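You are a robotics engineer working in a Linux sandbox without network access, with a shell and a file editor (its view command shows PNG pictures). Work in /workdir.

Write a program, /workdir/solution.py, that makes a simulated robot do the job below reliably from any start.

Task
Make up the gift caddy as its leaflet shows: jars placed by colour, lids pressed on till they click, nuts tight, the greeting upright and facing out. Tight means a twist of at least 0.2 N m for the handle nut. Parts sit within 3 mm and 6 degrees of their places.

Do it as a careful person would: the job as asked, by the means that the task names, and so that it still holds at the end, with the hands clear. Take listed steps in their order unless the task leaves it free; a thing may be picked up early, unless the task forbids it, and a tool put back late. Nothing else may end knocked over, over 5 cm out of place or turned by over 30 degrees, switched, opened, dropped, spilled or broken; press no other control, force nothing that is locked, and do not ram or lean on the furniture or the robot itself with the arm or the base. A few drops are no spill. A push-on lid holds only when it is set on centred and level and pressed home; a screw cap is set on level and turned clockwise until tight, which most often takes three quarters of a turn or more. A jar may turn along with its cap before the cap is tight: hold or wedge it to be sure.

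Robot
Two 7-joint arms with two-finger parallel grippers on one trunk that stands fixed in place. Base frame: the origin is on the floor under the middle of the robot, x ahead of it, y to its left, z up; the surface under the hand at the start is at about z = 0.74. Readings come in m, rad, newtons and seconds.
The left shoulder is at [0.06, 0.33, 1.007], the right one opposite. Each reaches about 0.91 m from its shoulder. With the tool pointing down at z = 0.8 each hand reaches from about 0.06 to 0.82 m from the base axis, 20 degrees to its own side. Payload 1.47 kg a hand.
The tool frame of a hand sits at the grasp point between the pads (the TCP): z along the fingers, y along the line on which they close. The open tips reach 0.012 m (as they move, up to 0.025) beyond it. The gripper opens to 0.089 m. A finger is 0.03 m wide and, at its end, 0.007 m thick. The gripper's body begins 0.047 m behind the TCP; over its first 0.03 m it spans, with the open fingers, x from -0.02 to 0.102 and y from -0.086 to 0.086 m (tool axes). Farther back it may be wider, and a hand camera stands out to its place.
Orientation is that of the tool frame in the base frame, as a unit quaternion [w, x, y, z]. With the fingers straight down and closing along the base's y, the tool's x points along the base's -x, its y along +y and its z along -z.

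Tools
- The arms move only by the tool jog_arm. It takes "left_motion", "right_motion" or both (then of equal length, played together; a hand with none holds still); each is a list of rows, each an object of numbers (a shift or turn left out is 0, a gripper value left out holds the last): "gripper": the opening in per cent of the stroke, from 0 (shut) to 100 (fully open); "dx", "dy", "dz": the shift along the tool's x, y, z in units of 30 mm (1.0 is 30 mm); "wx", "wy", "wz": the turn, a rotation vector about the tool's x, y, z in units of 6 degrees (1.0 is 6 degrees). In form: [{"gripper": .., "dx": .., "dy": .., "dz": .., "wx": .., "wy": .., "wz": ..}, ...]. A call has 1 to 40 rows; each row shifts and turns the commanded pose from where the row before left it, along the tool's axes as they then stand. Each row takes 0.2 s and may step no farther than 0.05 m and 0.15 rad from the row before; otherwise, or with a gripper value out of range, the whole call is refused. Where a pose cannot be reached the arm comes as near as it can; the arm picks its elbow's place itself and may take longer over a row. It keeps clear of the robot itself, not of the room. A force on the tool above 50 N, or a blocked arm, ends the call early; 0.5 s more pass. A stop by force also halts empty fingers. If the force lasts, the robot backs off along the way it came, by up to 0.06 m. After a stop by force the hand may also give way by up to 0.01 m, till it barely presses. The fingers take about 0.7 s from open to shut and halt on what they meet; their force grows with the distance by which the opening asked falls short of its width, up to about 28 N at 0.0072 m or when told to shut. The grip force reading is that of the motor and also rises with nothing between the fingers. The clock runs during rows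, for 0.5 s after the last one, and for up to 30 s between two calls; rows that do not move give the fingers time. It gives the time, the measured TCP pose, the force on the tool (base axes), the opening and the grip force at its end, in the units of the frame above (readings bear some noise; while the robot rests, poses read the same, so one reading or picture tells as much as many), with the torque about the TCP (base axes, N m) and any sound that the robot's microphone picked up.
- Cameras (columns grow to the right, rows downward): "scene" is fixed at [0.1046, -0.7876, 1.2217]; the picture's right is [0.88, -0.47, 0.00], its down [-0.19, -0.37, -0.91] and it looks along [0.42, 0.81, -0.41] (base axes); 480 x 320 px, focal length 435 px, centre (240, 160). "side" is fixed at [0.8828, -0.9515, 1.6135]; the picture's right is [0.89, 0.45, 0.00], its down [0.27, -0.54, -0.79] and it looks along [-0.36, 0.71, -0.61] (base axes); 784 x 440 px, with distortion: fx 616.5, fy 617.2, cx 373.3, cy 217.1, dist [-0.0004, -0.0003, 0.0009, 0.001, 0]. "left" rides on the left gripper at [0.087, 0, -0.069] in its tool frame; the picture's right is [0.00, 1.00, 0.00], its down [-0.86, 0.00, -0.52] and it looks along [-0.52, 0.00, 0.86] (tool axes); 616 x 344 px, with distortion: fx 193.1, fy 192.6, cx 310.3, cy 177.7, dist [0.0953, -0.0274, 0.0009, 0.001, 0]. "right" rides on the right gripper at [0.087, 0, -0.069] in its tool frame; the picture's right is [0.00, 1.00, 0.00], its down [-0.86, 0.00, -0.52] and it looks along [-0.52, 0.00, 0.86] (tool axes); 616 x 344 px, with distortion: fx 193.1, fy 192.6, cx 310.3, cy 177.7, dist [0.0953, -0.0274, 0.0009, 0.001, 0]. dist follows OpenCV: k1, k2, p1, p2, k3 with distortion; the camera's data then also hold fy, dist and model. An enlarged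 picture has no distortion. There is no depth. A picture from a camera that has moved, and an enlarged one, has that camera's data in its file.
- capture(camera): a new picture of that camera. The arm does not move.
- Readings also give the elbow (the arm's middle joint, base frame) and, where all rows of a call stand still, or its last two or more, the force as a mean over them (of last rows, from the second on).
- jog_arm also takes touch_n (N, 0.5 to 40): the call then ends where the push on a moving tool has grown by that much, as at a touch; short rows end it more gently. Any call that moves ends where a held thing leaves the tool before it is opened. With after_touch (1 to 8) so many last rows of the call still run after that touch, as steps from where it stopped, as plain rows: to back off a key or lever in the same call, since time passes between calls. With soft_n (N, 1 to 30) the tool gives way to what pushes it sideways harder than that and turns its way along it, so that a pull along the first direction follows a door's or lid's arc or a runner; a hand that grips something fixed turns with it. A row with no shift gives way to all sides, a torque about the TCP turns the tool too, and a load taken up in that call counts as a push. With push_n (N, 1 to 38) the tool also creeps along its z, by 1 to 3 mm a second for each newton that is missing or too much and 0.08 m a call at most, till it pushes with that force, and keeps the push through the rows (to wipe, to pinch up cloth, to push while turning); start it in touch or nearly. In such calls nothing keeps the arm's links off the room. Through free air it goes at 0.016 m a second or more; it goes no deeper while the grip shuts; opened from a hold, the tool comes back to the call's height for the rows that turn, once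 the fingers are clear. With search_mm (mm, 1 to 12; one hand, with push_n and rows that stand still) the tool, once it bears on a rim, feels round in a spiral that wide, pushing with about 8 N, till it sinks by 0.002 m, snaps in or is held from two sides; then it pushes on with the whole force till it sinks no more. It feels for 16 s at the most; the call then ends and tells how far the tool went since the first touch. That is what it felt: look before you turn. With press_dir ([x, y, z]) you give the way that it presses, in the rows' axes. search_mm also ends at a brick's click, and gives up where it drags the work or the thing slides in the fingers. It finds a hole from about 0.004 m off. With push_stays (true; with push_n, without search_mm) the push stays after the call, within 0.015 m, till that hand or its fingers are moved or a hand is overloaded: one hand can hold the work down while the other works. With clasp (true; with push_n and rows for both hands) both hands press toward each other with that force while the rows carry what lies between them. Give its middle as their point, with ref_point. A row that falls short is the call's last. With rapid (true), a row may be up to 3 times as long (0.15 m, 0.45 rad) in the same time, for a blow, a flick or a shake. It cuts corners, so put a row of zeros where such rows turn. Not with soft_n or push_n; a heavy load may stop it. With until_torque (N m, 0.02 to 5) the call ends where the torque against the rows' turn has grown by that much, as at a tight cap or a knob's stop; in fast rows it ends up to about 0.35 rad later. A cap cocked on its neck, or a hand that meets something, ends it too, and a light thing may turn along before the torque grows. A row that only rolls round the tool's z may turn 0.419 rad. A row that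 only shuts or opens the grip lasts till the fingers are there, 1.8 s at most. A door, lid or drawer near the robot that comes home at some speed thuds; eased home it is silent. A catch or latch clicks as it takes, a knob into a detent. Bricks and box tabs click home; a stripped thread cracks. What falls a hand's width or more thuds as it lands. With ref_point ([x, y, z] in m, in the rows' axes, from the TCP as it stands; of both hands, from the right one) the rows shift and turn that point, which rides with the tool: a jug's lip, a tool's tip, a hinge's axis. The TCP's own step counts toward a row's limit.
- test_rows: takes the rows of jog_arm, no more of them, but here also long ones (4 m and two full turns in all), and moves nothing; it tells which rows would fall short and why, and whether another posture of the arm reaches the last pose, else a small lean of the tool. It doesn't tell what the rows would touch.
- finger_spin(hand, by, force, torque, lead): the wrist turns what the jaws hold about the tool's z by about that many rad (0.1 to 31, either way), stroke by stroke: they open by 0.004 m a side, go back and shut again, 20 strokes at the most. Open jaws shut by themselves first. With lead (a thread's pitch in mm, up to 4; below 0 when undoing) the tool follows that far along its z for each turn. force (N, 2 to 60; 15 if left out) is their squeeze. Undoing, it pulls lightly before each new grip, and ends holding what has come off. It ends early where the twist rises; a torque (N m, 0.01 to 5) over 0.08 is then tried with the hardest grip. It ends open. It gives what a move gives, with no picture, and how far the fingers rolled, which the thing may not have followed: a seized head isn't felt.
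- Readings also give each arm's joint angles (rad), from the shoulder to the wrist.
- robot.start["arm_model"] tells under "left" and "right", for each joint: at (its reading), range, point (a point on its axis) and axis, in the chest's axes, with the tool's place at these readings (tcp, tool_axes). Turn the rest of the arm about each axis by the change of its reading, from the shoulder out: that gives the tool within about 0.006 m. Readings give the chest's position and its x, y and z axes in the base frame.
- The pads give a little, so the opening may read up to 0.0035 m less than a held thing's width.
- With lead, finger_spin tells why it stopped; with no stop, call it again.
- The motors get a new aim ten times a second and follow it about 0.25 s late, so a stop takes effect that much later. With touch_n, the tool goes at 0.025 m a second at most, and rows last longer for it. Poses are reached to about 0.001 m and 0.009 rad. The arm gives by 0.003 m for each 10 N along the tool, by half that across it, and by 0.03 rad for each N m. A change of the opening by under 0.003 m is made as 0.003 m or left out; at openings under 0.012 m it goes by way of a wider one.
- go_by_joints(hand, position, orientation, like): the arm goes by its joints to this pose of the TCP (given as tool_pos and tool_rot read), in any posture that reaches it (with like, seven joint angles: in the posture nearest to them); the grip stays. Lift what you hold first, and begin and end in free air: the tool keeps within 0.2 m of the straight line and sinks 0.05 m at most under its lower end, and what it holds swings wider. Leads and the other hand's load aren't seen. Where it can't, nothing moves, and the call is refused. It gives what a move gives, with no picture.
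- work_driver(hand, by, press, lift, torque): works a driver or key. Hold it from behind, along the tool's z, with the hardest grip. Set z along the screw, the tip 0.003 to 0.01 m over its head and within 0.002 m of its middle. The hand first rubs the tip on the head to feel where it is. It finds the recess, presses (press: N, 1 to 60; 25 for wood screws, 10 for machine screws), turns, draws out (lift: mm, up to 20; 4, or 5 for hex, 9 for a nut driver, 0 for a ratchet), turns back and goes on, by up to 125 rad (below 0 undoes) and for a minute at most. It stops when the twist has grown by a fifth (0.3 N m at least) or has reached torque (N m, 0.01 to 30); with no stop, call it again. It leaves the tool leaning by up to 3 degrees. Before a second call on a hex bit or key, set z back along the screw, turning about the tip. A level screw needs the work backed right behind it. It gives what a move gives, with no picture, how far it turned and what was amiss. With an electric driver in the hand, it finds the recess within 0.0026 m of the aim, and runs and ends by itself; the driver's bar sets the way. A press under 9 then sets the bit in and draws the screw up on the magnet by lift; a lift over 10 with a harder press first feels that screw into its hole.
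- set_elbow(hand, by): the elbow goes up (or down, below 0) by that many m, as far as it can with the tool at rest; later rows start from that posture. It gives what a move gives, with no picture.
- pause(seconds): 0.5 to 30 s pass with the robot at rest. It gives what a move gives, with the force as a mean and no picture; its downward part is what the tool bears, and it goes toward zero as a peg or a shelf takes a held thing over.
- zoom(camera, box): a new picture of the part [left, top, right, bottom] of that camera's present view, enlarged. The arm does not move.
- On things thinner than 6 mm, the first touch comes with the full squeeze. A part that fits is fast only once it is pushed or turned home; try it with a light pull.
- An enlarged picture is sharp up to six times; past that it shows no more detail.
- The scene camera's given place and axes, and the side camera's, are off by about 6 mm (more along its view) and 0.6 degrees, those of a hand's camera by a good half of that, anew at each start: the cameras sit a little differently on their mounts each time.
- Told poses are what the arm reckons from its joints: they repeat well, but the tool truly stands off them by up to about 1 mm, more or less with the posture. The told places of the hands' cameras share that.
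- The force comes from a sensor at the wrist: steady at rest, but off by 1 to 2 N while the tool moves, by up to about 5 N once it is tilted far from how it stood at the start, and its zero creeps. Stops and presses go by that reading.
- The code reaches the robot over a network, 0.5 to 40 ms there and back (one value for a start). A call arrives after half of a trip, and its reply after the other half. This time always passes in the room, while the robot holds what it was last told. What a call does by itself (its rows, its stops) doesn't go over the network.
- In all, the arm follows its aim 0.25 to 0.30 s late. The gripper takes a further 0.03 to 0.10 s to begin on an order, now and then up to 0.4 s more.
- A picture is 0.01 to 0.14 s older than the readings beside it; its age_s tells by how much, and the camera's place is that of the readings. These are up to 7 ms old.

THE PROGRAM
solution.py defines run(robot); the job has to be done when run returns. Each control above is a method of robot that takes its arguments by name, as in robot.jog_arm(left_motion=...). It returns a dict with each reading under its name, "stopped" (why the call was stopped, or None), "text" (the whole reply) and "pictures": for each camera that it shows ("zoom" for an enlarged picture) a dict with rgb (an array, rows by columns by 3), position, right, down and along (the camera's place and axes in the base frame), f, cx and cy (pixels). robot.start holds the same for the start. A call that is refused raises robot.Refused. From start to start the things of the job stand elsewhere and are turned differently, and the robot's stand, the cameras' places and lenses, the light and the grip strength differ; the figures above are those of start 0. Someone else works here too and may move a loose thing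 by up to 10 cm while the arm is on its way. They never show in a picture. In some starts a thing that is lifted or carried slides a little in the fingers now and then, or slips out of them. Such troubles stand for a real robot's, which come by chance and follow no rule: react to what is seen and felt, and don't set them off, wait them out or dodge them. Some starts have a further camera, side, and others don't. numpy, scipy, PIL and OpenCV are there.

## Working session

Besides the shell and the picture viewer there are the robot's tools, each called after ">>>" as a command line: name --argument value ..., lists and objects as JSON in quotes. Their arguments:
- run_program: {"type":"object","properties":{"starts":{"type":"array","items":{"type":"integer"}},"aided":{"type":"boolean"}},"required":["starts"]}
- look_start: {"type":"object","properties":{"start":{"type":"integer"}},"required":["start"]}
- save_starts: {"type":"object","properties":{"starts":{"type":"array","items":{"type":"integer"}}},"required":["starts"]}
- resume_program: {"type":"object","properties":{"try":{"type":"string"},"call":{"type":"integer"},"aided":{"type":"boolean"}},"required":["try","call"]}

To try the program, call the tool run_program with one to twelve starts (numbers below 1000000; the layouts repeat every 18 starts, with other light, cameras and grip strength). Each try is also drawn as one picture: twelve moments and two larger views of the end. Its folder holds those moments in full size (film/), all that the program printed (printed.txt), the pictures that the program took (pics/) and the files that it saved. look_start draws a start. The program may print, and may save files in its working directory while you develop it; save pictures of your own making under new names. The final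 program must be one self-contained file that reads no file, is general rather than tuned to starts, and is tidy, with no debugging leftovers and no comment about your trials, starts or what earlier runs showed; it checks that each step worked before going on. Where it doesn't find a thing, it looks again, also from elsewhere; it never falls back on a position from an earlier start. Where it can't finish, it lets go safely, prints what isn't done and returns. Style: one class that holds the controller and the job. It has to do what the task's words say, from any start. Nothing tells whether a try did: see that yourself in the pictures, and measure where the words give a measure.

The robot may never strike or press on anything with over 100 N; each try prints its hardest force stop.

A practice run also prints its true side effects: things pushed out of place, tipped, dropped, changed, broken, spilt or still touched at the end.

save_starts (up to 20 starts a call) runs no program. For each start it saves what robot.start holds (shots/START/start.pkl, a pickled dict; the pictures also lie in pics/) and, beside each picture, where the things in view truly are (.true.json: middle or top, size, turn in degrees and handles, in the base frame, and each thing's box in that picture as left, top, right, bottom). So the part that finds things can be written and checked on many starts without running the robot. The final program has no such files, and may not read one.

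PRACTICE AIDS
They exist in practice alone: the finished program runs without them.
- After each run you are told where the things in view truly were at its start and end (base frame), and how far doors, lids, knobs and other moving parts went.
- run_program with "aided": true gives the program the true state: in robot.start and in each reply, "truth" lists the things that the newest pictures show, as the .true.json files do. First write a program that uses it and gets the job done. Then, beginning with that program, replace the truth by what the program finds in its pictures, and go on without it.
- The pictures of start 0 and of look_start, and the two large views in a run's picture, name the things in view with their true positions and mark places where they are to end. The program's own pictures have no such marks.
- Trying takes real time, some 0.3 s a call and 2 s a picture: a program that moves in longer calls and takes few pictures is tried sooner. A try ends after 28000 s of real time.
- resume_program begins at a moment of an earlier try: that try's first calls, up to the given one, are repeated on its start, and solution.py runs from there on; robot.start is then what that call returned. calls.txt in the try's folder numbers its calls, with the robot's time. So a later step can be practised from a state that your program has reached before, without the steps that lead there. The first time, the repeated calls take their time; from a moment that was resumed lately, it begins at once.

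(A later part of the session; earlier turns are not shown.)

>>> run_program --starts '[180,181,182,183,185,186,188,189,190,192,195,197]'

```text
start 180: the program ran to its end; ended at 1794 s after 933 calls; force stops 0; side effects: none; picture: runs/044_start180/film.png
truly, at the start (base frame, m): gift caddy middle [0.52, 0.02, 0.825], turned -90.0 degrees; long divider middle [0.62, -0.24, 0.77], turned -90.0 degrees; short divider middle [0.555, -0.22, 0.77], turned -90.0 degrees; short divider middle [0.49, -0.22, 0.77], turned -90.0 degrees; plain roll jar middle [0.538, 0.269, 0.782], turned -90.0 degrees; plain roll jar middle [0.733, 0.359, 0.765], turned -95.0 degrees; seaweed roll jar middle [0.623, 0.183, 0.782], turned -90.0 degrees; seaweed roll jar middle [0.538, 0.355, 0.782], turned -90.0 degrees; chilli roll jar middle [0.542, 0.195, 0.782], turned 23.0 degrees; chilli roll jar middle [0.64, 0.278, 0.782], turned -62.0 degrees; carrying bar middle [0.375, 0.02, 0.758], turned -90.0 degrees; greeting plaque middle [0.415, -0.18, 0.774], turned -90.0 degrees; handle nut middle [0.345, -0.208, 0.759], turned 56.0 degrees; handle nut middle [0.338, -0.298, 0.759], turned -81.0 degrees; jar lid middle [0.368, 0.269, 0.759], turned -90.0 degrees; jar lid middle [0.453, 0.355, 0.759], turned -90.0 degrees
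truly, at the end (base frame, m): gift caddy middle [0.521, 0.021, 0.825], turned -91.0 degrees; long divider middle [0.525, 0.021, 0.778], turned -91.0 degrees; short divider middle [0.526, 0.055, 0.778], turned 179.0 degrees; short divider middle [0.525, -0.013, 0.778], turned 179.0 degrees; plain roll jar middle [0.492, 0.089, 0.79], turned 175.0 degrees; plain roll jar middle [0.56, 0.089, 0.79], turned -129.0 degrees; seaweed roll jar middle [0.491, 0.021, 0.79], turned -114.0 degrees; seaweed roll jar middle [0.56, 0.02, 0.79], turned -135.0 degrees; chilli roll jar middle [0.49, -0.047, 0.79], turned -86.0 degrees; chilli roll jar middle [0.559, -0.048, 0.79], turned -34.0 degrees; carrying bar middle [0.525, 0.021, 0.883], turned -91.0 degrees; greeting plaque middle [0.45, 0.022, 0.782], turned -92.0 degrees; handle nut middle [0.527, 0.128, 0.896], turned 118.0 degrees; handle nut middle [0.524, -0.087, 0.896], turned 8.0 degrees; jar lid middle [0.56, 0.02, 0.817], turned -121.0 degrees; jar lid middle [0.49, -0.047, 0.817], turned -141.0 degrees
In place: short divider, within 0.8 mm
In place: short divider, within 1.0 mm
In place: long divider, within 0.8 mm
In place: orange jar, within 0.9 mm
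Setback: the green jar is not where it was
In place: green jar, within 0.5 mm
In place: yellow jar, within 2.2 mm
In place: orange jar, within 0.9 mm
In place: green jar, within 0.9 mm
In place: yellow jar, within 1.0 mm
In place: lid, within 1.1 mm
In place: lid, within 1.0 mm
In place: lid, within 1.1 mm
In place: lid, within 1.8 mm
In place: lid, within 0.8 mm
In place: lid, within 1.0 mm
In place: bar, within 0.8 mm
The nut is tight at 0.32 N m
In place: nut, within 0.7 mm
The nut is tight at 0.26 N m
In place: nut, within 0.2 mm
In place: plaque, within 1.8 mm
Not in place: nothing

start 181: the program ran to its end; ended at 1742 s after 897 calls; force stops 0; side effects: none; picture: runs/044_start181/film.png
truly, at the start (base frame, m): gift caddy middle [0.67, 0.17, 0.825], turned -90.0 degrees; long divider middle [0.77, -0.09, 0.77], turned -90.0 degrees; short divider middle [0.705, -0.07, 0.77], turned -90.0 degrees; short divider middle [0.64, -0.07, 0.77], turned -90.0 degrees; plain roll jar middle [0.688, 0.419, 0.782], turned -90.0 degrees; plain roll jar middle [0.769, 0.548, 0.782], turned 31.0 degrees; seaweed roll jar middle [0.773, 0.333, 0.782], turned -90.0 degrees; seaweed roll jar middle [0.688, 0.505, 0.782], turned -90.0 degrees; chilli roll jar middle [0.688, 0.333, 0.782], turned -90.0 degrees; chilli roll jar middle [0.773, 0.419, 0.782], turned -90.0 degrees; carrying bar middle [0.525, 0.17, 0.758], turned -90.0 degrees; greeting plaque middle [0.565, -0.03, 0.774], turned -90.0 degrees; handle nut middle [0.57, -0.134, 0.759], turned 165.0 degrees; handle nut middle [0.517, -0.164, 0.759], turned -29.0 degrees; jar lid middle [0.518, 0.419, 0.759], turned -90.0 degrees; jar lid middle [0.59, 0.525, 0.759], turned 158.0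 degrees
truly, at the end (base frame, m): gift caddy middle [0.67, 0.168, 0.825], turned -90.0 degrees; long divider middle [0.674, 0.167, 0.778], turned 90.0 degrees; short divider middle [0.675, 0.201, 0.778], turned 180.0 degrees; short divider middle [0.675, 0.133, 0.778], turned 180.0 degrees; plain roll jar middle [0.641, 0.236, 0.79], turned -60.0 degrees; plain roll jar middle [0.709, 0.236, 0.79], turned 139.0 degrees; seaweed roll jar middle [0.641, 0.167, 0.79], turned -157.0 degrees; seaweed roll jar middle [0.709, 0.167, 0.79], turned -145.0 degrees; chilli roll jar middle [0.64, 0.1, 0.79], turned -48.0 degrees; chilli roll jar middle [0.709, 0.099, 0.79], turned 144.0 degrees; carrying bar middle [0.675, 0.167, 0.883], turned -90.0 degrees; greeting plaque middle [0.599, 0.168, 0.782], turned -90.0 degrees; handle nut middle [0.675, 0.275, 0.896], turned 119.0 degrees; handle nut middle [0.675, 0.06, 0.896], turned -76.0 degrees; jar lid middle [0.709, 0.167, 0.817], turned -60.0 degrees; jar lid middle [0.64, 0.1, 0.817], turned 88.0 degrees
In place: short divider, within 0.2 mm
In place: short divider, within 0.8 mm
In place: long divider, within 0.9 mm
In place: orange jar, within 1.3 mm
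In place: green jar, within 0.6 mm
In place: yellow jar, within 0.8 mm
In place: orange jar, within 0.2 mm
In place: green jar, within 0.7 mm
In place: yellow jar, within 0.4 mm
In place: lid, within 0.9 mm
In place: lid, within 1.3 mm
In place: lid, within 1.3 mm
In place: lid, within 0.7 mm
In place: lid, within 0.9 mm
In place: lid, within 1.0 mm
In place: bar, within 1.1 mm
The nut is tight at 0.28 N m
In place: nut, within 0.9 mm
The nut is tight at 0.31 N m
In place: nut, within 0.2 mm
In place: plaque, within 1.7 mm
Not in place: nothing

start 182: the program ran to its end; ended at 2668 s after 1336 calls; force stops 0; side effects: none; picture: runs/044_start182/film.png
truly, at the start (base frame, m): gift caddy middle [0.52, 0.12, 0.825], turned -90.0 degrees; long divider middle [0.62, -0.14, 0.77], turned -90.0 degrees; short divider middle [0.555, -0.12, 0.77], turned -90.0 degrees; short divider middle [0.49, -0.12, 0.77], turned -90.0 degrees; plain roll jar middle [0.541, 0.352, 0.782], turned -78.0 degrees; plain roll jar middle [0.605, 0.565, 0.765], turned 174.0 degrees; seaweed roll jar middle [0.623, 0.283, 0.782], turned -90.0 degrees; seaweed roll jar middle [0.538, 0.435, 0.782], turned 22.0 degrees; chilli roll jar middle [0.538, 0.283, 0.782], turned -90.0 degrees; chilli roll jar middle [0.623, 0.369, 0.782], turned -90.0 degrees; carrying bar middle [0.34, 0.103, 0.758], turned 80.0 degrees; greeting plaque middle [0.415, -0.08, 0.774], turned -90.0 degrees; handle nut middle [0.359, -0.094, 0.759], turned 5.0 degrees; handle nut middle [0.314, -0.177, 0.75], turned 28.0 degrees; jar lid middle [0.368, 0.369, 0.759], turned -90.0 degrees; jar lid middle [0.454, 0.497, 0.759], turned -126.0 degrees
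truly, at the end (base frame, m): gift caddy middle [0.521, 0.119, 0.825], turned -91.0 degrees; long divider middle [0.525, 0.12, 0.778], turned -91.0 degrees; short divider middle [0.526, 0.153, 0.778], turned 179.0 degrees; short divider middle [0.525, 0.086, 0.778], turned 179.0 degrees; plain roll jar middle [0.491, 0.188, 0.79], turned -42.0 degrees; plain roll jar middle [0.559, 0.188, 0.79], turned 30.0 degrees; seaweed roll jar middle [0.49, 0.12, 0.79], turned -100.0 degrees; seaweed roll jar middle [0.56, 0.119, 0.79], turned -14.0 degrees; chilli roll jar middle [0.559, 0.05, 0.79], turned 80.0 degrees; chilli roll jar middle [0.491, 0.051, 0.79], turned -136.0 degrees; carrying bar middle [0.526, 0.119, 0.883], turned 89.0 degrees; greeting plaque middle [0.45, 0.12, 0.782], turned -91.0 degrees; handle nut middle [0.524, 0.012, 0.896], turned 45.0 degrees; handle nut middle [0.526, 0.227, 0.896], turned -4.0 degrees; jar lid middle [0.56, 0.119, 0.817], turned -61.0 degrees; jar lid middle [0.491, 0.051, 0.817], turned 164.0 degrees
In place: short divider, within 0.7 mm
In place: short divider, within 0.8 mm
In place: long divider, within 1.3 mm
Setback: the orange jar slipped out
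Setback: the orange jar slipped out
Setback: the orange jar is not where it was
In place: green jar, within 1.4 mm
Setback: the yellow jar slipped out
In place: orange jar, within 0.9 mm
In place: green jar, within 1.6 mm
In place: yellow jar, within 1.4 mm
In place: orange jar, within 1.7 mm
In place: yellow jar, within 1.2 mm
Setback: the lid is not where it was
In place: lid, within 1.1 mm
In place: lid, within 1.3 mm
In place: lid, within 0.7 mm
In place: lid, within 1.4 mm
In place: lid, within 0.9 mm
In place: lid, within 1.2 mm
In place: bar, within 0.7 mm
The nut is tight at 0.30 N m
In place: nut, within 0.9 mm
The nut is tight at 0.35 N m
In place: nut, within 1.1 mm
In place: plaque, within 0.8 mm
Not in place: nothing

start 183: the program ran to its end; ended at 1860 s after 971 calls; force stops 0; side effects: none; picture: runs/044_start183/film.png
truly, at the start (base frame, m): gift caddy middle [0.57, 0.12, 0.825], turned -90.0 degrees; long divider middle [0.67, -0.14, 0.77], turned -90.0 degrees; short divider middle [0.605, -0.12, 0.77], turned -90.0 degrees; short divider middle [0.54, -0.12, 0.77], turned -90.0 degrees; plain roll jar middle [0.588, 0.369, 0.782], turned -90.0 degrees; plain roll jar middle [0.684, 0.489, 0.782], turned 13.0 degrees; seaweed roll jar middle [0.673, 0.283, 0.782], turned -90.0 degrees; seaweed roll jar middle [0.588, 0.455, 0.782], turned -90.0 degrees; chilli roll jar middle [0.588, 0.283, 0.782], turned -90.0 degrees; chilli roll jar middle [0.712, 0.405, 0.782], turned 26.0 degrees; carrying bar middle [0.425, 0.12, 0.758], turned -90.0 degrees; greeting plaque middle [0.465, -0.08, 0.774], turned -90.0 degrees; handle nut middle [0.387, -0.118, 0.759], turned 131.0 degrees; handle nut middle [0.392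, -0.184, 0.759], turned -124.0 degrees; jar lid middle [0.372, 0.362, 0.758], turned -15.0 degrees; jar lid middle [0.503, 0.455, 0.759], turned -90.0 degrees
truly, at the end (base frame, m): gift caddy middle [0.571, 0.12, 0.825], turned -90.0 degrees; long divider middle [0.576, 0.12, 0.778], turned -90.0 degrees; short divider middle [0.576, 0.155, 0.778], turned 180.0 degrees; short divider middle [0.576, 0.086, 0.778], turned 179.0 degrees; plain roll jar middle [0.543, 0.188, 0.79], turned -49.0 degrees; plain roll jar middle [0.611, 0.189, 0.79], turned -37.0 degrees; seaweed roll jar middle [0.542, 0.12, 0.79], turned -118.0 degrees; seaweed roll jar middle [0.61, 0.12, 0.79], turned -146.0 degrees; chilli roll jar middle [0.541, 0.053, 0.79], turned -52.0 degrees; chilli roll jar middle [0.611, 0.053, 0.79], turned 34.0 degrees; carrying bar middle [0.575, 0.12, 0.883], turned -90.0 degrees; greeting plaque middle [0.5, 0.121, 0.782], turned -90.0 degrees; handle nut middle [0.575, 0.013, 0.896], turned -177.0 degrees; handle nut middle [0.576, 0.228, 0.896], turned -54.0 degrees; jar lid middle [0.611, 0.053, 0.817], turned 28.0 degrees; jar lid middle [0.61, 0.12, 0.817], turned -150.0 degrees
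In place: short divider, within 1.6 mm
In place: short divider, within 0.7 mm
In place: long divider, within 1.1 mm
In place: orange jar, within 1.2 mm
In place: green jar, within 1.3 mm
Setback: the yellow jar is not where it was
In place: yellow jar, within 1.1 mm
In place: orange jar, within 1.4 mm
In place: green jar, within 0.9 mm
In place: yellow jar, within 1.5 mm
In place: lid, within 0.4 mm
In place: lid, within 0.5 mm
In place: lid, within 0.9 mm
In place: lid, within 0.6 mm
In place: lid, within 0.5 mm
In place: lid, within 0.9 mm
In place: bar, within 2.0 mm
The nut is tight at 0.28 N m
In place: nut, within 0.5 mm
Setback: the nut slipped out
The nut is tight at 0.35 N m
In place: nut, within 0.3 mm
In place: plaque, within 0.8 mm
Not in place: nothing

start 185: the program ran to its end; ended at 1883 s after 981 calls; force stops 0; side effects: none; picture: runs/044_start185/film.png
truly, at the start (base frame, m): gift caddy middle [0.45, -0.003, 0.825], turned -89.0 degrees; long divider middle [0.57, -0.24, 0.77], turned -90.0 degrees; short divider middle [0.505, -0.22, 0.77], turned -90.0 degrees; short divider middle [0.44, -0.22, 0.77], turned -90.0 degrees; plain roll jar middle [0.488, 0.269, 0.782], turned -90.0 degrees; plain roll jar middle [0.573, 0.355, 0.782], turned -90.0 degrees; seaweed roll jar middle [0.573, 0.183, 0.782], turned -90.0 degrees; seaweed roll jar middle [0.495, 0.38, 0.782], turned -154.0 degrees; chilli roll jar middle [0.488, 0.183, 0.782], turned -90.0 degrees; chilli roll jar middle [0.599, 0.278, 0.782], turned -98.0 degrees; carrying bar middle [0.309, 0.014, 0.758], turned -83.0 degrees; greeting plaque middle [0.365, -0.18, 0.774], turned -90.0 degrees; handle nut middle [0.318, -0.267, 0.759], turned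 176.0 degrees; handle nut middle [0.33, -0.355, 0.759], turned 43.0 degrees; jar lid middle [0.291, 0.298, 0.759], turned -107.0 degrees; jar lid middle [0.398, 0.392, 0.759], turned -136.0 degrees
truly, at the end (base frame, m): gift caddy middle [0.451, -0.003, 0.825], turned -89.0 degrees; long divider middle [0.455, -0.002, 0.778], turned -89.0 degrees; short divider middle [0.456, -0.037, 0.778], turned -179.0 degrees; short divider middle [0.455, 0.031, 0.778], turned 1.0 degrees; plain roll jar middle [0.42, 0.064, 0.79], turned -177.0 degrees; plain roll jar middle [0.488, 0.066, 0.79], turned -115.0 degrees; seaweed roll jar middle [0.421, -0.003, 0.79], turned -133.0 degrees; seaweed roll jar middle [0.489, -0.003, 0.79], turned 148.0 degrees; chilli roll jar middle [0.422, -0.071, 0.79], turned -135.0 degrees; chilli roll jar middle [0.491, -0.072, 0.79], turned -66.0 degrees; carrying bar middle [0.456, -0.003, 0.883], turned -89.0 degrees; greeting plaque middle [0.379, -0.004, 0.782], turned -89.0 degrees; handle nut middle [0.454, 0.104, 0.896], turned 28.0 degrees; handle nut middle [0.457, -0.111, 0.896], turned 132.0 degrees; jar lid middle [0.491, -0.072, 0.817], turned -67.0 degrees; jar lid middle [0.489, -0.003, 0.817], turned 175.0 degrees
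In place: short divider, within 1.2 mm
In place: short divider, within 0.7 mm
In place: long divider, within 1.3 mm
In place: orange jar, within 0.9 mm
In place: green jar, within 1.8 mm
In place: yellow jar, within 2.0 mm
In place: orange jar, within 1.0 mm
In place: yellow jar, within 1.4 mm
In place: green jar, within 1.5 mm
In place: lid, within 0.8 mm
In place: lid, within 1.2 mm
In place: lid, within 0.3 mm
In place: lid, within 1.7 mm
In place: lid, within 1.6 mm
In place: lid, within 1.4 mm
In place: bar, within 0.8 mm
The nut is tight at 0.32 N m
In place: nut, within 0.8 mm
The nut is tight at 0.29 N m
In place: nut, within 0.6 mm
In place: plaque, within 0.7 mm
Not in place: nothing

start 186: the program ran to its end; ended at 1792 s after 920 calls; force stops 0; side effects: none; picture: runs/044_start186/film.png
truly, at the start (base frame, m): gift caddy middle [0.57, 0.07, 0.825], turned -90.0 degrees; long divider middle [0.67, -0.19, 0.77], turned -90.0 degrees; short divider middle [0.605, -0.17, 0.77], turned -90.0 degrees; short divider middle [0.54, -0.17, 0.77], turned -90.0 degrees; plain roll jar middle [0.588, 0.319, 0.782], turned -90.0 degrees; plain roll jar middle [0.717, 0.514, 0.765], turned -177.0 degrees; seaweed roll jar middle [0.673, 0.233, 0.782], turned -90.0 degrees; seaweed roll jar middle [0.588, 0.405, 0.782], turned -90.0 degrees; chilli roll jar middle [0.588, 0.233, 0.782], turned -90.0 degrees; chilli roll jar middle [0.674, 0.354, 0.782], turned -165.0 degrees; carrying bar middle [0.425, 0.07, 0.758], turned -90.0 degrees; greeting plaque middle [0.465, -0.13, 0.774], turned -90.0 degrees; handle nut middle [0.391, -0.18, 0.759], turned -118.0 degrees; handle nut middle [0.377, -0.235, 0.759], turned 178.0 degrees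; jar lid middle [0.401, 0.319, 0.759], turned -54.0 degrees; jar lid middle [0.503, 0.405, 0.759], turned -90.0 degrees
truly, at the end (base frame, m): gift caddy middle [0.57, 0.069, 0.825], turned -90.0 degrees; long divider middle [0.575, 0.069, 0.778], turned -91.0 degrees; short divider middle [0.574, 0.035, 0.778], turned 179.0 degrees; short divider middle [0.575, 0.103, 0.778], turned 179.0 degrees; plain roll jar middle [0.541, 0.137, 0.79], turned -49.0 degrees; plain roll jar middle [0.611, 0.136, 0.79], turned 74.0 degrees; seaweed roll jar middle [0.541, 0.069, 0.79], turned -113.0 degrees; seaweed roll jar middle [0.61, 0.069, 0.79], turned -65.0 degrees; chilli roll jar middle [0.54, 0.002, 0.79], turned -48.0 degrees; chilli roll jar middle [0.608, 0.001, 0.79], turned -145.0 degrees; carrying bar middle [0.575, 0.068, 0.883], turned -91.0 degrees; greeting plaque middle [0.499, 0.069, 0.782], turned -91.0 degrees; handle nut middle [0.574, -0.038, 0.896], turned -53.0 degrees; handle nut middle [0.576, 0.177, 0.896], turned 138.0 degrees; jar lid middle [0.61, 0.069, 0.817], turned -105.0 degrees; jar lid middle [0.54, 0.002, 0.817], turned -151.0 degrees
In place: short divider, within 0.9 mm
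In place: short divider, within 0.9 mm
In place: long divider, within 1.4 mm
In place: orange jar, within 1.2 mm
In place: green jar, within 1.6 mm
Setback: the yellow jar is not where it was
In place: yellow jar, within 0.2 mm
In place: orange jar, within 1.2 mm
In place: green jar, within 1.6 mm
In place: yellow jar, within 1.2 mm
In place: lid, within 1.3 mm
In place: lid, within 1.4 mm
In place: lid, within 0.4 mm
In place: lid, within 0.6 mm
In place: lid, within 1.6 mm
In place: lid, within 0.7 mm
In place: bar, within 0.6 mm
The nut is tight at 0.29 N m
In place: nut, within 0.3 mm
The nut is tight at 0.29 N m
In place: nut, within 0.3 mm
In place: plaque, within 1.4 mm
Not in place: nothing

start 188: the program ran to its end; ended at 1816 s after 941 calls; force stops 0; side effects: none; picture: runs/044_start188/film.png
truly, at the start (base frame, m): gift caddy middle [0.57, 0.02, 0.825], turned -90.0 degrees; long divider middle [0.67, -0.24, 0.77], turned -90.0 degrees; short divider middle [0.605, -0.22, 0.77], turned -90.0 degrees; short divider middle [0.54, -0.22, 0.77], turned -90.0 degrees; plain roll jar middle [0.588, 0.269, 0.782], turned -90.0 degrees; plain roll jar middle [0.675, 0.397, 0.782], turned 113.0 degrees; seaweed roll jar middle [0.673, 0.183, 0.782], turned -90.0 degrees; seaweed roll jar middle [0.588, 0.355, 0.782], turned -90.0 degrees; chilli roll jar middle [0.588, 0.183, 0.782], turned -90.0 degrees; chilli roll jar middle [0.673, 0.269, 0.782], turned -90.0 degrees; carrying bar middle [0.425, 0.02, 0.758], turned -90.0 degrees; greeting plaque middle [0.465, -0.18, 0.774], turned -90.0 degrees; handle nut middle [0.418, -0.261, 0.759], turned 95.0 degrees; handle nut middle [0.388, -0.371, 0.75], turned -16.0 degrees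; jar lid middle [0.405, 0.252, 0.759], turned 5.0 degrees; jar lid middle [0.522, 0.406, 0.757], turned 93.0 degrees
truly, at the end (base frame, m): gift caddy middle [0.571, 0.02, 0.825], turned -91.0 degrees; long divider middle [0.575, 0.02, 0.778], turned -91.0 degrees; short divider middle [0.576, 0.054, 0.778], turned 179.0 degrees; short divider middle [0.575, -0.014, 0.778], turned 179.0 degrees; plain roll jar middle [0.541, 0.089, 0.79], turned -174.0 degrees; plain roll jar middle [0.61, 0.087, 0.79], turned 57.0 degrees; seaweed roll jar middle [0.541, 0.02, 0.79], turned -92.0 degrees; seaweed roll jar middle [0.609, 0.019, 0.79], turned -121.0 degrees; chilli roll jar middle [0.54, -0.049, 0.79], turned -116.0 degrees; chilli roll jar middle [0.609, -0.049, 0.79], turned -71.0 degrees; carrying bar middle [0.576, 0.02, 0.883], turned -91.0 degrees; greeting plaque middle [0.5, 0.021, 0.782], turned -91.0 degrees; handle nut middle [0.576, 0.127, 0.896], turned 165.0 degrees; handle nut middle [0.574, -0.088, 0.896], turned 152.0 degrees; jar lid middle [0.609, 0.019, 0.817], turned 54.0 degrees; jar lid middle [0.54, -0.049, 0.817], turned -48.0 degrees
In place: short divider, within 0.8 mm
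In place: short divider, within 0.9 mm
In place: long divider, within 1.2 mm
Setback: the orange jar is not where it was
In place: green jar, within 1.2 mm
In place: orange jar, within 0.6 mm
In place: yellow jar, within 1.5 mm
In place: orange jar, within 1.5 mm
In place: green jar, within 1.3 mm
In place: yellow jar, within 1.8 mm
In place: lid, within 0.6 mm
In place: lid, within 1.3 mm
In place: lid, within 1.4 mm
In place: lid, within 0.2 mm
In place: lid, within 1.5 mm
In place: lid, within 1.5 mm
In place: bar, within 0.3 mm
The nut is tight at 0.26 N m
In place: nut, within 0.5 mm
The nut is tight at 0.36 N m
In place: nut, within 0.3 mm
In place: plaque, within 1.6 mm
Not in place: nothing

start 189: the program ran to its end; ended at 1830 s after 938 calls; force stops 0; side effects: none; picture: runs/044_start189/film.png
truly, at the start (base frame, m): gift caddy middle [0.52, 0.07, 0.825], turned -90.0 degrees; long divider middle [0.62, -0.19, 0.77], turned -90.0 degrees; short divider middle [0.555, -0.17, 0.77], turned -90.0 degrees; short divider middle [0.49, -0.17, 0.77], turned -90.0 degrees; plain roll jar middle [0.538, 0.319, 0.782], turned -90.0 degrees; plain roll jar middle [0.728, 0.431, 0.765], turned 87.0 degrees; seaweed roll jar middle [0.623, 0.233, 0.782], turned -90.0 degrees; seaweed roll jar middle [0.562, 0.407, 0.782], turned 170.0 degrees; chilli roll jar middle [0.538, 0.233, 0.782], turned -90.0 degrees; chilli roll jar middle [0.723, 0.353, 0.765], turned 90.0 degrees; carrying bar middle [0.375, 0.07, 0.758], turned -90.0 degrees; greeting plaque middle [0.415, -0.13, 0.774], turned -90.0 degrees; handle nut middle [0.341, -0.217, 0.759], turned 133.0 degrees; handle nut middle [0.408, -0.32, 0.75], turned 19.0 degrees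; jar lid middle [0.357, 0.378, 0.759], turned 101.0 degrees; jar lid middle [0.479, 0.44, 0.759], turned 35.0 degrees
truly, at the end (base frame, m): gift caddy middle [0.521, 0.071, 0.825], turned -91.0 degrees; long divider middle [0.526, 0.071, 0.778], turned -91.0 degrees; short divider middle [0.527, 0.105, 0.778], turned 179.0 degrees; short divider middle [0.525, 0.037, 0.778], turned 179.0 degrees; plain roll jar middle [0.492, 0.139, 0.79], turned 172.0 degrees; plain roll jar middle [0.562, 0.139, 0.79], turned 141.0 degrees; seaweed roll jar middle [0.491, 0.07, 0.79], turned -172.0 degrees; seaweed roll jar middle [0.56, 0.07, 0.79], turned 137.0 degrees; chilli roll jar middle [0.49, 0.003, 0.79], turned -58.0 degrees; chilli roll jar middle [0.558, 0.002, 0.79], turned -40.0 degrees; carrying bar middle [0.526, 0.071, 0.883], turned -91.0 degrees; greeting plaque middle [0.45, 0.072, 0.782], turned -90.0 degrees; handle nut middle [0.527, 0.178, 0.896], turned -167.0 degrees; handle nut middle [0.524, -0.037, 0.896], turned -173.0 degrees; jar lid middle [0.56, 0.07, 0.817], turned 141.0 degrees; jar lid middle [0.49, 0.003, 0.817], turned -35.0 degrees
In place: short divider, within 0.5 mm
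In place: short divider, within 1.1 mm
In place: long divider, within 0.8 mm
In place: orange jar, within 1.0 mm
In place: green jar, within 1.6 mm
In place: yellow jar, within 1.3 mm
In place: green jar, within 1.6 mm
In place: orange jar, within 1.3 mm
In place: yellow jar, within 0.9 mm
In place: lid, within 0.7 mm
In place: lid, within 0.9 mm
In place: lid, within 1.7 mm
In place: lid, within 0.6 mm
In place: lid, within 1.7 mm
In place: lid, within 0.5 mm
In place: bar, within 1.3 mm
The nut is tight at 0.27 N m
In place: nut, within 0.5 mm
The nut is tight at 0.30 N m
In place: nut, within 0.4 mm
In place: plaque, within 1.6 mm
Not in place: nothing

start 190: the program ran to its end; ended at 1554 s after 829 calls; force stops 0; side effects: none; picture: runs/044_start190/film.png
truly, at the start (base frame, m): gift caddy middle [0.57, 0.02, 0.825], turned -90.0 degrees; long divider middle [0.67, -0.24, 0.77], turned -90.0 degrees; short divider middle [0.605, -0.22, 0.77], turned -90.0 degrees; short divider middle [0.54, -0.22, 0.77], turned -90.0 degrees; plain roll jar middle [0.588, 0.269, 0.782], turned -90.0 degrees; plain roll jar middle [0.673, 0.355, 0.782], turned -90.0 degrees; seaweed roll jar middle [0.673, 0.183, 0.782], turned -90.0 degrees; seaweed roll jar middle [0.6, 0.357, 0.782], turned 109.0 degrees; chilli roll jar middle [0.588, 0.183, 0.782], turned -90.0 degrees; chilli roll jar middle [0.662, 0.26, 0.782], turned 119.0 degrees; carrying bar middle [0.43, 0.004, 0.758], turned 108.0 degrees; greeting plaque middle [0.465, -0.18, 0.774], turned -90.0 degrees; handle nut middle [0.403, -0.212, 0.759], turned -36.0 degrees; handle nut middle [0.487, -0.264, 0.759], turned -143.0 degrees; jar lid middle [0.401, 0.257, 0.759],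 turned -179.0 degrees; jar lid middle [0.514, 0.406, 0.757], turned -172.0 degrees
truly, at the end (base frame, m): gift caddy middle [0.571, 0.02, 0.825], turned -91.0 degrees; long divider middle [0.576, 0.02, 0.778], turned -90.0 degrees; short divider middle [0.576, 0.054, 0.778], turned 180.0 degrees; short divider middle [0.575, -0.014, 0.778], turned 179.0 degrees; plain roll jar middle [0.542, 0.088, 0.79], turned -45.0 degrees; plain roll jar middle [0.611, 0.088, 0.79], turned -152.0 degrees; seaweed roll jar middle [0.541, 0.02, 0.79], turned -109.0 degrees; seaweed roll jar middle [0.61, 0.019, 0.79], turned 79.0 degrees; chilli roll jar middle [0.54, -0.047, 0.79], turned -52.0 degrees; chilli roll jar middle [0.609, -0.049, 0.79], turned 141.0 degrees; carrying bar middle [0.576, 0.02, 0.883], turned 89.0 degrees; greeting plaque middle [0.5, 0.021, 0.782], turned -91.0 degrees; handle nut middle [0.577, 0.128, 0.896], turned 24.0 degrees; handle nut middle [0.575, -0.087, 0.896], turned -61.0 degrees; jar lid middle [0.61, 0.019, 0.817], turned -129.0 degrees; jar lid middle [0.54, -0.047, 0.817], turned 48.0 degrees
In place: short divider, within 1.1 mm
In place: short divider, within 0.8 mm
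In place: long divider, within 1.7 mm
In place: orange jar, within 0.5 mm
In place: green jar, within 0.6 mm
In place: yellow jar, within 1.6 mm
In place: orange jar, within 1.1 mm
In place: green jar, within 0.6 mm
In place: yellow jar, within 1.9 mm
In place: lid, within 2.1 mm
In place: lid, within 1.5 mm
In place: lid, within 1.4 mm
In place: lid, within 1.1 mm
In place: lid, within 1.8 mm
In place: lid, within 0.9 mm
In place: bar, within 0.7 mm
The nut is tight at 0.27 N m
In place: nut, within 0.3 mm
The nut is tight at 0.36 N m
In place: nut, within 0.3 mm
In place: plaque, within 1.3 mm
Not in place: nothing

start 192: the program ran to its end; ended at 2067 s after 1060 calls; force stops 0; side effects: none; picture: runs/044_start192/film.png
truly, at the start (base frame, m): gift caddy middle [0.619, 0.013, 0.825], turned -89.0 degrees; long divider middle [0.67, -0.24, 0.77], turned -90.0 degrees; short divider middle [0.605, -0.22, 0.77], turned -90.0 degrees; short divider middle [0.54, -0.22, 0.77], turned -90.0 degrees; plain roll jar middle [0.588, 0.269, 0.782], turned -90.0 degrees; plain roll jar middle [0.715, 0.466, 0.765], turned 179.0 degrees; seaweed roll jar middle [0.673, 0.183, 0.782], turned -90.0 degrees; seaweed roll jar middle [0.588, 0.355, 0.782], turned -90.0 degrees; chilli roll jar middle [0.588, 0.183, 0.782], turned -90.0 degrees; chilli roll jar middle [0.673, 0.269, 0.782], turned -90.0 degrees; carrying bar middle [0.446, -0.006, 0.758], turned 80.0 degrees; greeting plaque middle [0.465, -0.18, 0.774], turned -90.0 degrees; handle nut middle [0.43, -0.27, 0.759], turned -140.0 degrees; handle nut middle [0.473, -0.319, 0.759], turned 93.0 degrees; jar lid middle [0.418, 0.269, 0.759], turned -90.0 degrees; jar lid middle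 [0.51, 0.394, 0.759], turned 99.0 degrees
truly, at the end (base frame, m): gift caddy middle [0.619, 0.012, 0.825], turned -90.0 degrees; long divider middle [0.623, 0.012, 0.778], turned -90.0 degrees; short divider middle [0.623, 0.046, 0.778], turned -180.0 degrees; short divider middle [0.623, -0.022, 0.778], turned -180.0 degrees; plain roll jar middle [0.588, 0.081, 0.79], turned -172.0 degrees; plain roll jar middle [0.658, 0.08, 0.79], turned -163.0 degrees; seaweed roll jar middle [0.589, 0.012, 0.79], turned -109.0 degrees; seaweed roll jar middle [0.658, 0.013, 0.79], turned -153.0 degrees; chilli roll jar middle [0.59, -0.055, 0.79], turned 113.0 degrees; chilli roll jar middle [0.659, -0.055, 0.79], turned -26.0 degrees; carrying bar middle [0.624, 0.012, 0.883], turned 90.0 degrees; greeting plaque middle [0.548, 0.012, 0.782], turned -90.0 degrees; handle nut middle [0.624, -0.095, 0.896], turned -66.0 degrees; handle nut middle [0.623, 0.12, 0.896], turned 75.0 degrees; jar lid middle [0.658, 0.013, 0.817], turned -29.0 degrees; jar lid middle [0.59, -0.055, 0.817], turned 39.0 degrees
In place: short divider, within 1.0 mm
In place: short divider, within 0.6 mm
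In place: long divider, within 1.8 mm
Setback: the orange jar is not where it was
Setback: the green jar is not where it was
In place: green jar, within 0.6 mm
In place: orange jar, within 0.7 mm
In place: yellow jar, within 1.8 mm
In place: orange jar, within 0.8 mm
Setback: the caddy is not where it was
In place: green jar, within 1.1 mm
In place: yellow jar, within 1.5 mm
In place: lid, within 0.9 mm
In place: lid, within 1.9 mm
In place: lid, within 1.1 mm
In place: lid, within 0.6 mm
In place: lid, within 1.4 mm
In place: lid, within 1.5 mm
In place: bar, within 1.2 mm
The nut is tight at 0.29 N m
In place: nut, within 0.5 mm
The nut is tight at 0.26 N m
In place: nut, within 0.8 mm
In place: plaque, within 2.5 mm
Not in place: nothing

start 195: the program ran to its end; ended at 1971 s after 1013 calls; force stops 0; side effects: none; picture: runs/044_start195/film.png
truly, at the start (base frame, m): gift caddy middle [0.47, 0.02, 0.825], turned -90.0 degrees; long divider middle [0.57, -0.24, 0.77], turned -90.0 degrees; short divider middle [0.505, -0.22, 0.77], turned -90.0 degrees; short divider middle [0.44, -0.22, 0.77], turned -90.0 degrees; plain roll jar middle [0.488, 0.269, 0.782], turned -90.0 degrees; plain roll jar middle [0.609, 0.388, 0.782], turned -106.0 degrees; seaweed roll jar middle [0.573, 0.183, 0.782], turned -90.0 degrees; seaweed roll jar middle [0.507, 0.466, 0.765], turned 179.0 degrees; chilli roll jar middle [0.488, 0.183, 0.782], turned -90.0 degrees; chilli roll jar middle [0.573, 0.269, 0.782], turned -90.0 degrees; carrying bar middle [0.325, 0.02, 0.758], turned -90.0 degrees; greeting plaque middle [0.365, -0.18, 0.774], turned -90.0 degrees; handle nut middle [0.278, -0.27, 0.759], turned 24.0 degrees; handle nut middle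 [0.304, -0.324, 0.759], turned 43.0 degrees; jar lid middle [0.277, 0.281, 0.759], turned -79.0 degrees; jar lid middle [0.404, 0.392, 0.759], turned -24.0 degrees
truly, at the end (base frame, m): gift caddy middle [0.47, 0.02, 0.825], turned -90.0 degrees; long divider middle [0.474, 0.021, 0.778], turned -90.0 degrees; short divider middle [0.474, 0.055, 0.778], turned 180.0 degrees; short divider middle [0.474, -0.013, 0.778], turned -180.0 degrees; plain roll jar middle [0.44, 0.088, 0.79], turned 179.0 degrees; plain roll jar middle [0.509, 0.089, 0.79], turned -136.0 degrees; seaweed roll jar middle [0.441, 0.02, 0.79], turned -168.0 degrees; seaweed roll jar middle [0.51, 0.021, 0.79], turned 112.0 degrees; chilli roll jar middle [0.442, -0.048, 0.79], turned -77.0 degrees; chilli roll jar middle [0.509, -0.046, 0.79], turned -67.0 degrees; carrying bar middle [0.475, 0.02, 0.883], turned -90.0 degrees; greeting plaque middle [0.399, 0.021, 0.782], turned -90.0 degrees; handle nut middle [0.475, 0.128, 0.896], turned 106.0 degrees; handle nut middle [0.475, -0.087, 0.896], turned 149.0 degrees; jar lid middle [0.442, -0.048, 0.817], turned -119.0 degrees; jar lid middle [0.51, 0.021, 0.817], turned 8.0 degrees
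In place: short divider, within 0.8 mm
In place: short divider, within 0.8 mm
In place: long divider, within 0.6 mm
In place: orange jar, within 1.0 mm
In place: green jar, within 1.7 mm
In place: yellow jar, within 1.3 mm
In place: orange jar, within 0.7 mm
In place: yellow jar, within 1.8 mm
In place: green jar, within 1.1 mm
In place: lid, within 0.7 mm
In place: lid, within 1.6 mm
In place: lid, within 0.9 mm
In place: lid, within 1.1 mm
In place: lid, within 1.4 mm
Setback: the lid is not where it was
In place: lid, within 1.2 mm
In place: bar, within 0.4 mm
The nut is tight at 0.28 N m
In place: nut, within 0.6 mm
The nut is tight at 0.28 N m
In place: nut, within 0.6 mm
In place: plaque, within 1.0 mm
Not in place: nothing

start 197: the program ran to its end; ended at 1850 s after 969 calls; force stops 0; side effects: none; picture: runs/044_start197/film.png
truly, at the start (base frame, m): gift caddy middle [0.648, 0.107, 0.825], turned 1.0 degrees; long divider middle [0.77, -0.14, 0.77], turned -90.0 degrees; short divider middle [0.705, -0.12, 0.77], turned -90.0 degrees; short divider middle [0.64, -0.12, 0.77], turned -90.0 degrees; plain roll jar middle [0.688, 0.369, 0.782], turned -90.0 degrees; plain roll jar middle [0.785, 0.475, 0.782], turned -60.0 degrees; seaweed roll jar middle [0.759, 0.298, 0.782], turned -8.0 degrees; seaweed roll jar middle [0.688, 0.455, 0.782], turned -90.0 degrees; chilli roll jar middle [0.688, 0.283, 0.782], turned -90.0 degrees; chilli roll jar middle [0.804, 0.383, 0.782], turned -104.0 degrees; carrying bar middle [0.47, 0.009, 0.756], turned 95.0 degrees; greeting plaque middle [0.565, -0.08, 0.774], turned -90.0 degrees; handle nut middle [0.506, -0.147, 0.759], turned -72.0 degrees; handle nut middle [0.507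, -0.27, 0.75], turned 160.0 degrees; jar lid middle [0.518, 0.369, 0.759], turned -90.0 degrees; jar lid middle [0.575, 0.468, 0.759], turned 175.0 degrees
truly, at the end (base frame, m): gift caddy middle [0.629, 0.112, 0.825], turned 22.0 degrees; long divider middle [0.627, 0.116, 0.778], turned -158.0 degrees; short divider middle [0.658, 0.129, 0.778], turned -68.0 degrees; short divider middle [0.595, 0.103, 0.778], turned -68.0 degrees; plain roll jar middle [0.577, 0.059, 0.79], turned -81.0 degrees; plain roll jar middle [0.552, 0.121, 0.79], turned 179.0 degrees; seaweed roll jar middle [0.64, 0.084, 0.79], turned -15.0 degrees; seaweed roll jar middle [0.614, 0.147, 0.79], turned -138.0 degrees; chilli roll jar middle [0.705, 0.109, 0.79], turned -50.0 degrees; chilli roll jar middle [0.678, 0.173, 0.79], turned -133.0 degrees; carrying bar middle [0.627, 0.115, 0.883], turned -158.0 degrees; greeting plaque middle [0.656, 0.046, 0.782], turned 22.0 degrees; handle nut middle [0.528, 0.075, 0.896], turned -76.0 degrees; handle nut middle [0.727, 0.156, 0.896], turned 91.0 degrees; jar lid middle [0.614, 0.147, 0.817], turned -108.0 degrees; jar lid middle [0.705, 0.109, 0.817], turned -143.0 degrees
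In place: short divider, within 2.2 mm
In place: short divider, within 0.6 mm
In place: long divider, within 0.8 mm
In place: orange jar, within 0.9 mm
In place: green jar, within 0.8 mm
In place: yellow jar, within 1.5 mm
In place: orange jar, within 1.6 mm
In place: green jar, within 1.7 mm
In place: yellow jar, within 0.6 mm
In place: lid, within 1.5 mm
In place: lid, within 1.5 mm
In place: lid, within 1.5 mm
In place: lid, within 0.5 mm
In place: lid, within 0.6 mm
In place: lid, within 0.9 mm
In place: bar, within 0.9 mm
Setback: the caddy was not found
The nut is tight at 0.32 N m
In place: nut, within 0.6 mm
The nut is tight at 0.28 N m
In place: nut, within 0.9 mm
In place: plaque, within 0.8 mm
Not in place: nothing
```

```bash
cd /workdir; cmp solution.py runs/044_start197/solution.py && echo "solution.py is the tried file"; cat runs/044_start*/printed.txt | grep Setback | sort | uniq -c; grep -h "tight at" runs/044_start*/printed.txt | awk '{print $6}' | sort | sed -n '1p;$p'; grep -n "^STEPS" -A12 solution.py
python3 - <<'E'
import numpy as np
# true end positions from the run's reply: caddy (x,y,turn), long, short x2, jars plain x2, seaweed x2, chilli x2, bar, plaque, nuts x2
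D={180:[(521,21,-91),(525,21),(526,55),(525,-13),(492,89),(560,89),(491,21),(560,20),(490,-47),(559,-48),(525,21),(450,22),(527,128),(524,-87)],
181:[(670,168,-90),(674,167),(675,201),(675,133),(641,236),(709,236),(641,167),(709,167),(640,100),(709,99),(675,167),(599,168),(675,275),(675,60)],
182:[(521,119,-91),(525,120),(526,153),(525,86),(491,188),(559,188),(490,120),(560,119),(559,50),(491,51),(526,119),(450,120),(524,12),(526,227)],
183:[(571,120,-90),(576,120),(576,155),(576,86),(543,188),(611,189),(542,120),(610,120),(541,53),(611,53),(575,120),(500,121),(575,13),(576,228)],
185:[(451,-3,-89),(455,-2),(456,-37),(455,31),(420,64),(488,66),(421,-3),(489,-3),(422,-71),(491,-72),(456,-3),(379,-4),(454,104),(457,-111)],
186:[(570,69,-90),(575,69),(574,35),(575,103),(541,137),(611,136),(541,69),(610,69),(540,2),(608,1),(575,68),(499,69),(574,-38),(576,177)],
188:[(571,20,-91),(575,20),(576,54),(575,-14),(541,89),(610,87),(541,20),(609,19),(540,-49),(609,-49),(576,20),(500,21),(576,127),(574,-88)],
189:[(521,71,-91),(526,71),(527,105),(525,37),(492,139),(562,139),(491,70),(560,70),(490,3),(558,2),(526,71),(450,72),(527,178),(524,-37)],
190:[(571,20,-91),(576,20),(576,54),(575,-14),(542,88),(611,88),(541,20),(610,19),(540,-47),(609,-49),(576,20),(500,21),(577,128),(575,-87)],
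192:[(619,12,-90),(623,12),(623,46),(623,-22),(588,81),(658,80),(589,12),(658,13),(590,-55),(659,-55),(624,12),(548,12),(624,-95),(623,120)],
195:[(470,20,-90),(474,21),(474,55),(474,-13),(440,88),(509,89),(441,20),(510,21),(442,-48),(509,-46),(475,20),(399,21),(475,128),(475,-87)],
197:[(629,112,22),(627,116),(658,129),(595,103),(577,59),(552,121),(640,84),(614,147),(705,109),(678,173),(627,115),(656,46),(528,75),(727,156)]}
G=[[(0,0)]]+[[(0,34),(0,-34)]]*2+[[(x,y) for x in(-34.5,34.5)] for y in (68,68,0,0,-68,-68)]+[[(0,0)],[(-75.5,0)]]+[[(0,108),(0,-108)]]*2
for s,(c,*P) in D.items():
    a=np.radians(c[2]+90); R=np.array([[np.cos(a),np.sin(a)],[-np.sin(a),np.cos(a)]])
    e=[min(np.linalg.norm(R@(np.array(p)-c[:2])-(4.5,0)-g) for g in gs) for p,gs in zip(P,G)]
    print(s,'worst offset mm',round(max(e),1))
E
python3 - <<'E'
import glob,cv2,numpy as np,re
tiles=[]
for d in sorted(glob.glob('/workdir/runs/044_start*')):
    fs=sorted(glob.glob(d+'/pics/*.png'),key=lambda f:int(re.findall(r'(\d+)_\w+\.png',f)[0]))
    a=cv2.resize(cv2.imread(fs[-1])[::-1,::-1],(400,224),interpolation=cv2.INTER_AREA)
    b=cv2.imread(sorted(glob.glob(d+'/film/*.png'))[-1]); b=cv2.resize(b,(400,266),interpolation=cv2.INTER_AREA)
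    t=np.ascontiguousarray(np.vstack([a,b])); cv2.putText(t,d[-3:],(5,20),0,0.7,(0,255,255),2); tiles.append(t)
cv2.imwrite('/workdir/dev/ends044.png',np.vstack([np.hstack(tiles[i:i+4]) for i in (0,4,8)]))
E
```

```text
solution.py is the tried file
      1 Setback: the caddy is not where it was
      1 Setback: the caddy was not found
      2 Setback: the green jar is not where it was
      2 Setback: the lid is not where it was
      1 Setback: the nut slipped out
      3 Setback: the orange jar is not where it was
      2 Setback: the orange jar slipped out
      2 Setback: the yellow jar is not where it was
      1 Setback: the yellow jar slipped out
0.26
0.36
421:STEPS = [
422-    [("short divider", at(0, y, FLOOR, 90), 28) for y in (RIB_Y, -RIB_Y)],
423-    [("long divider", at(0, 0, FLOOR), 36)],
424-    [(kind, at(x, y, FLOOR), 36) for kind, x, y in CELLS],
425-    [("lid", at(0, 0, 50), 10) for _ in CELLS],
426-    [("bar", at(0, 0, POST_TOP), STUD_TOP - POST_TOP)],
427-    [("nut", at(0, y, POST_TOP + 12), STUD_TOP - POST_TOP - 12) for y in (STUD_Y, -STUD_Y)],
428-    [("plaque", at(-75.55, 0, FLOOR), 28.5)],
429-]
430-
431-
432-# ---------------------------------------------------------------- grasps
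433-
180 worst offset mm 1.4
181 worst offset mm 1.4
182 worst offset mm 2.8
183 worst offset mm 2.0
185 worst offset mm 1.7
186 worst offset mm 2.2
188 worst offset mm 1.7
189 worst offset mm 1.5
190 worst offset mm 1.7
192 worst offset mm 1.4
195 worst offset mm 2.0
197 worst offset mm 1.8
```

View /workdir/dev/ends044.png

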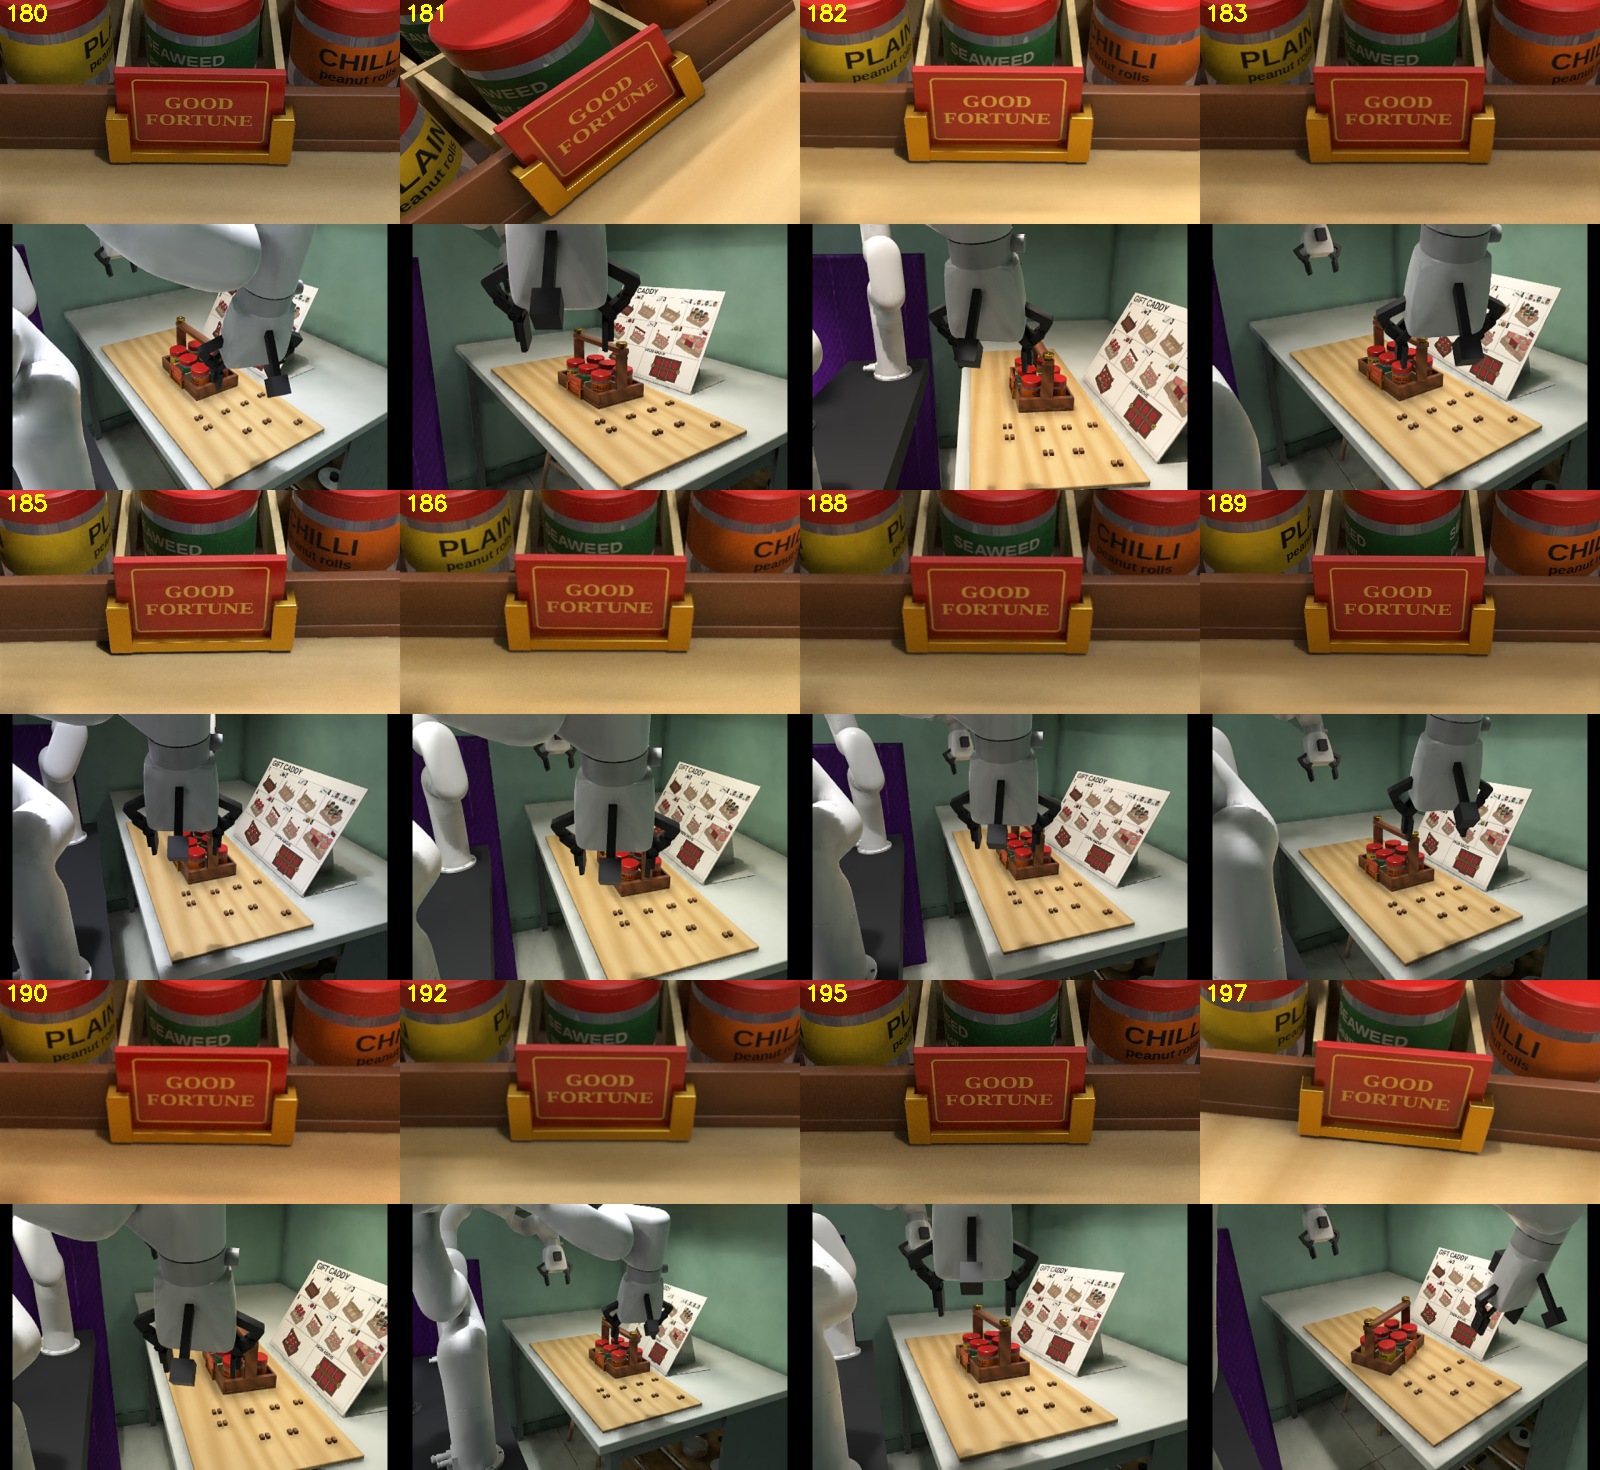

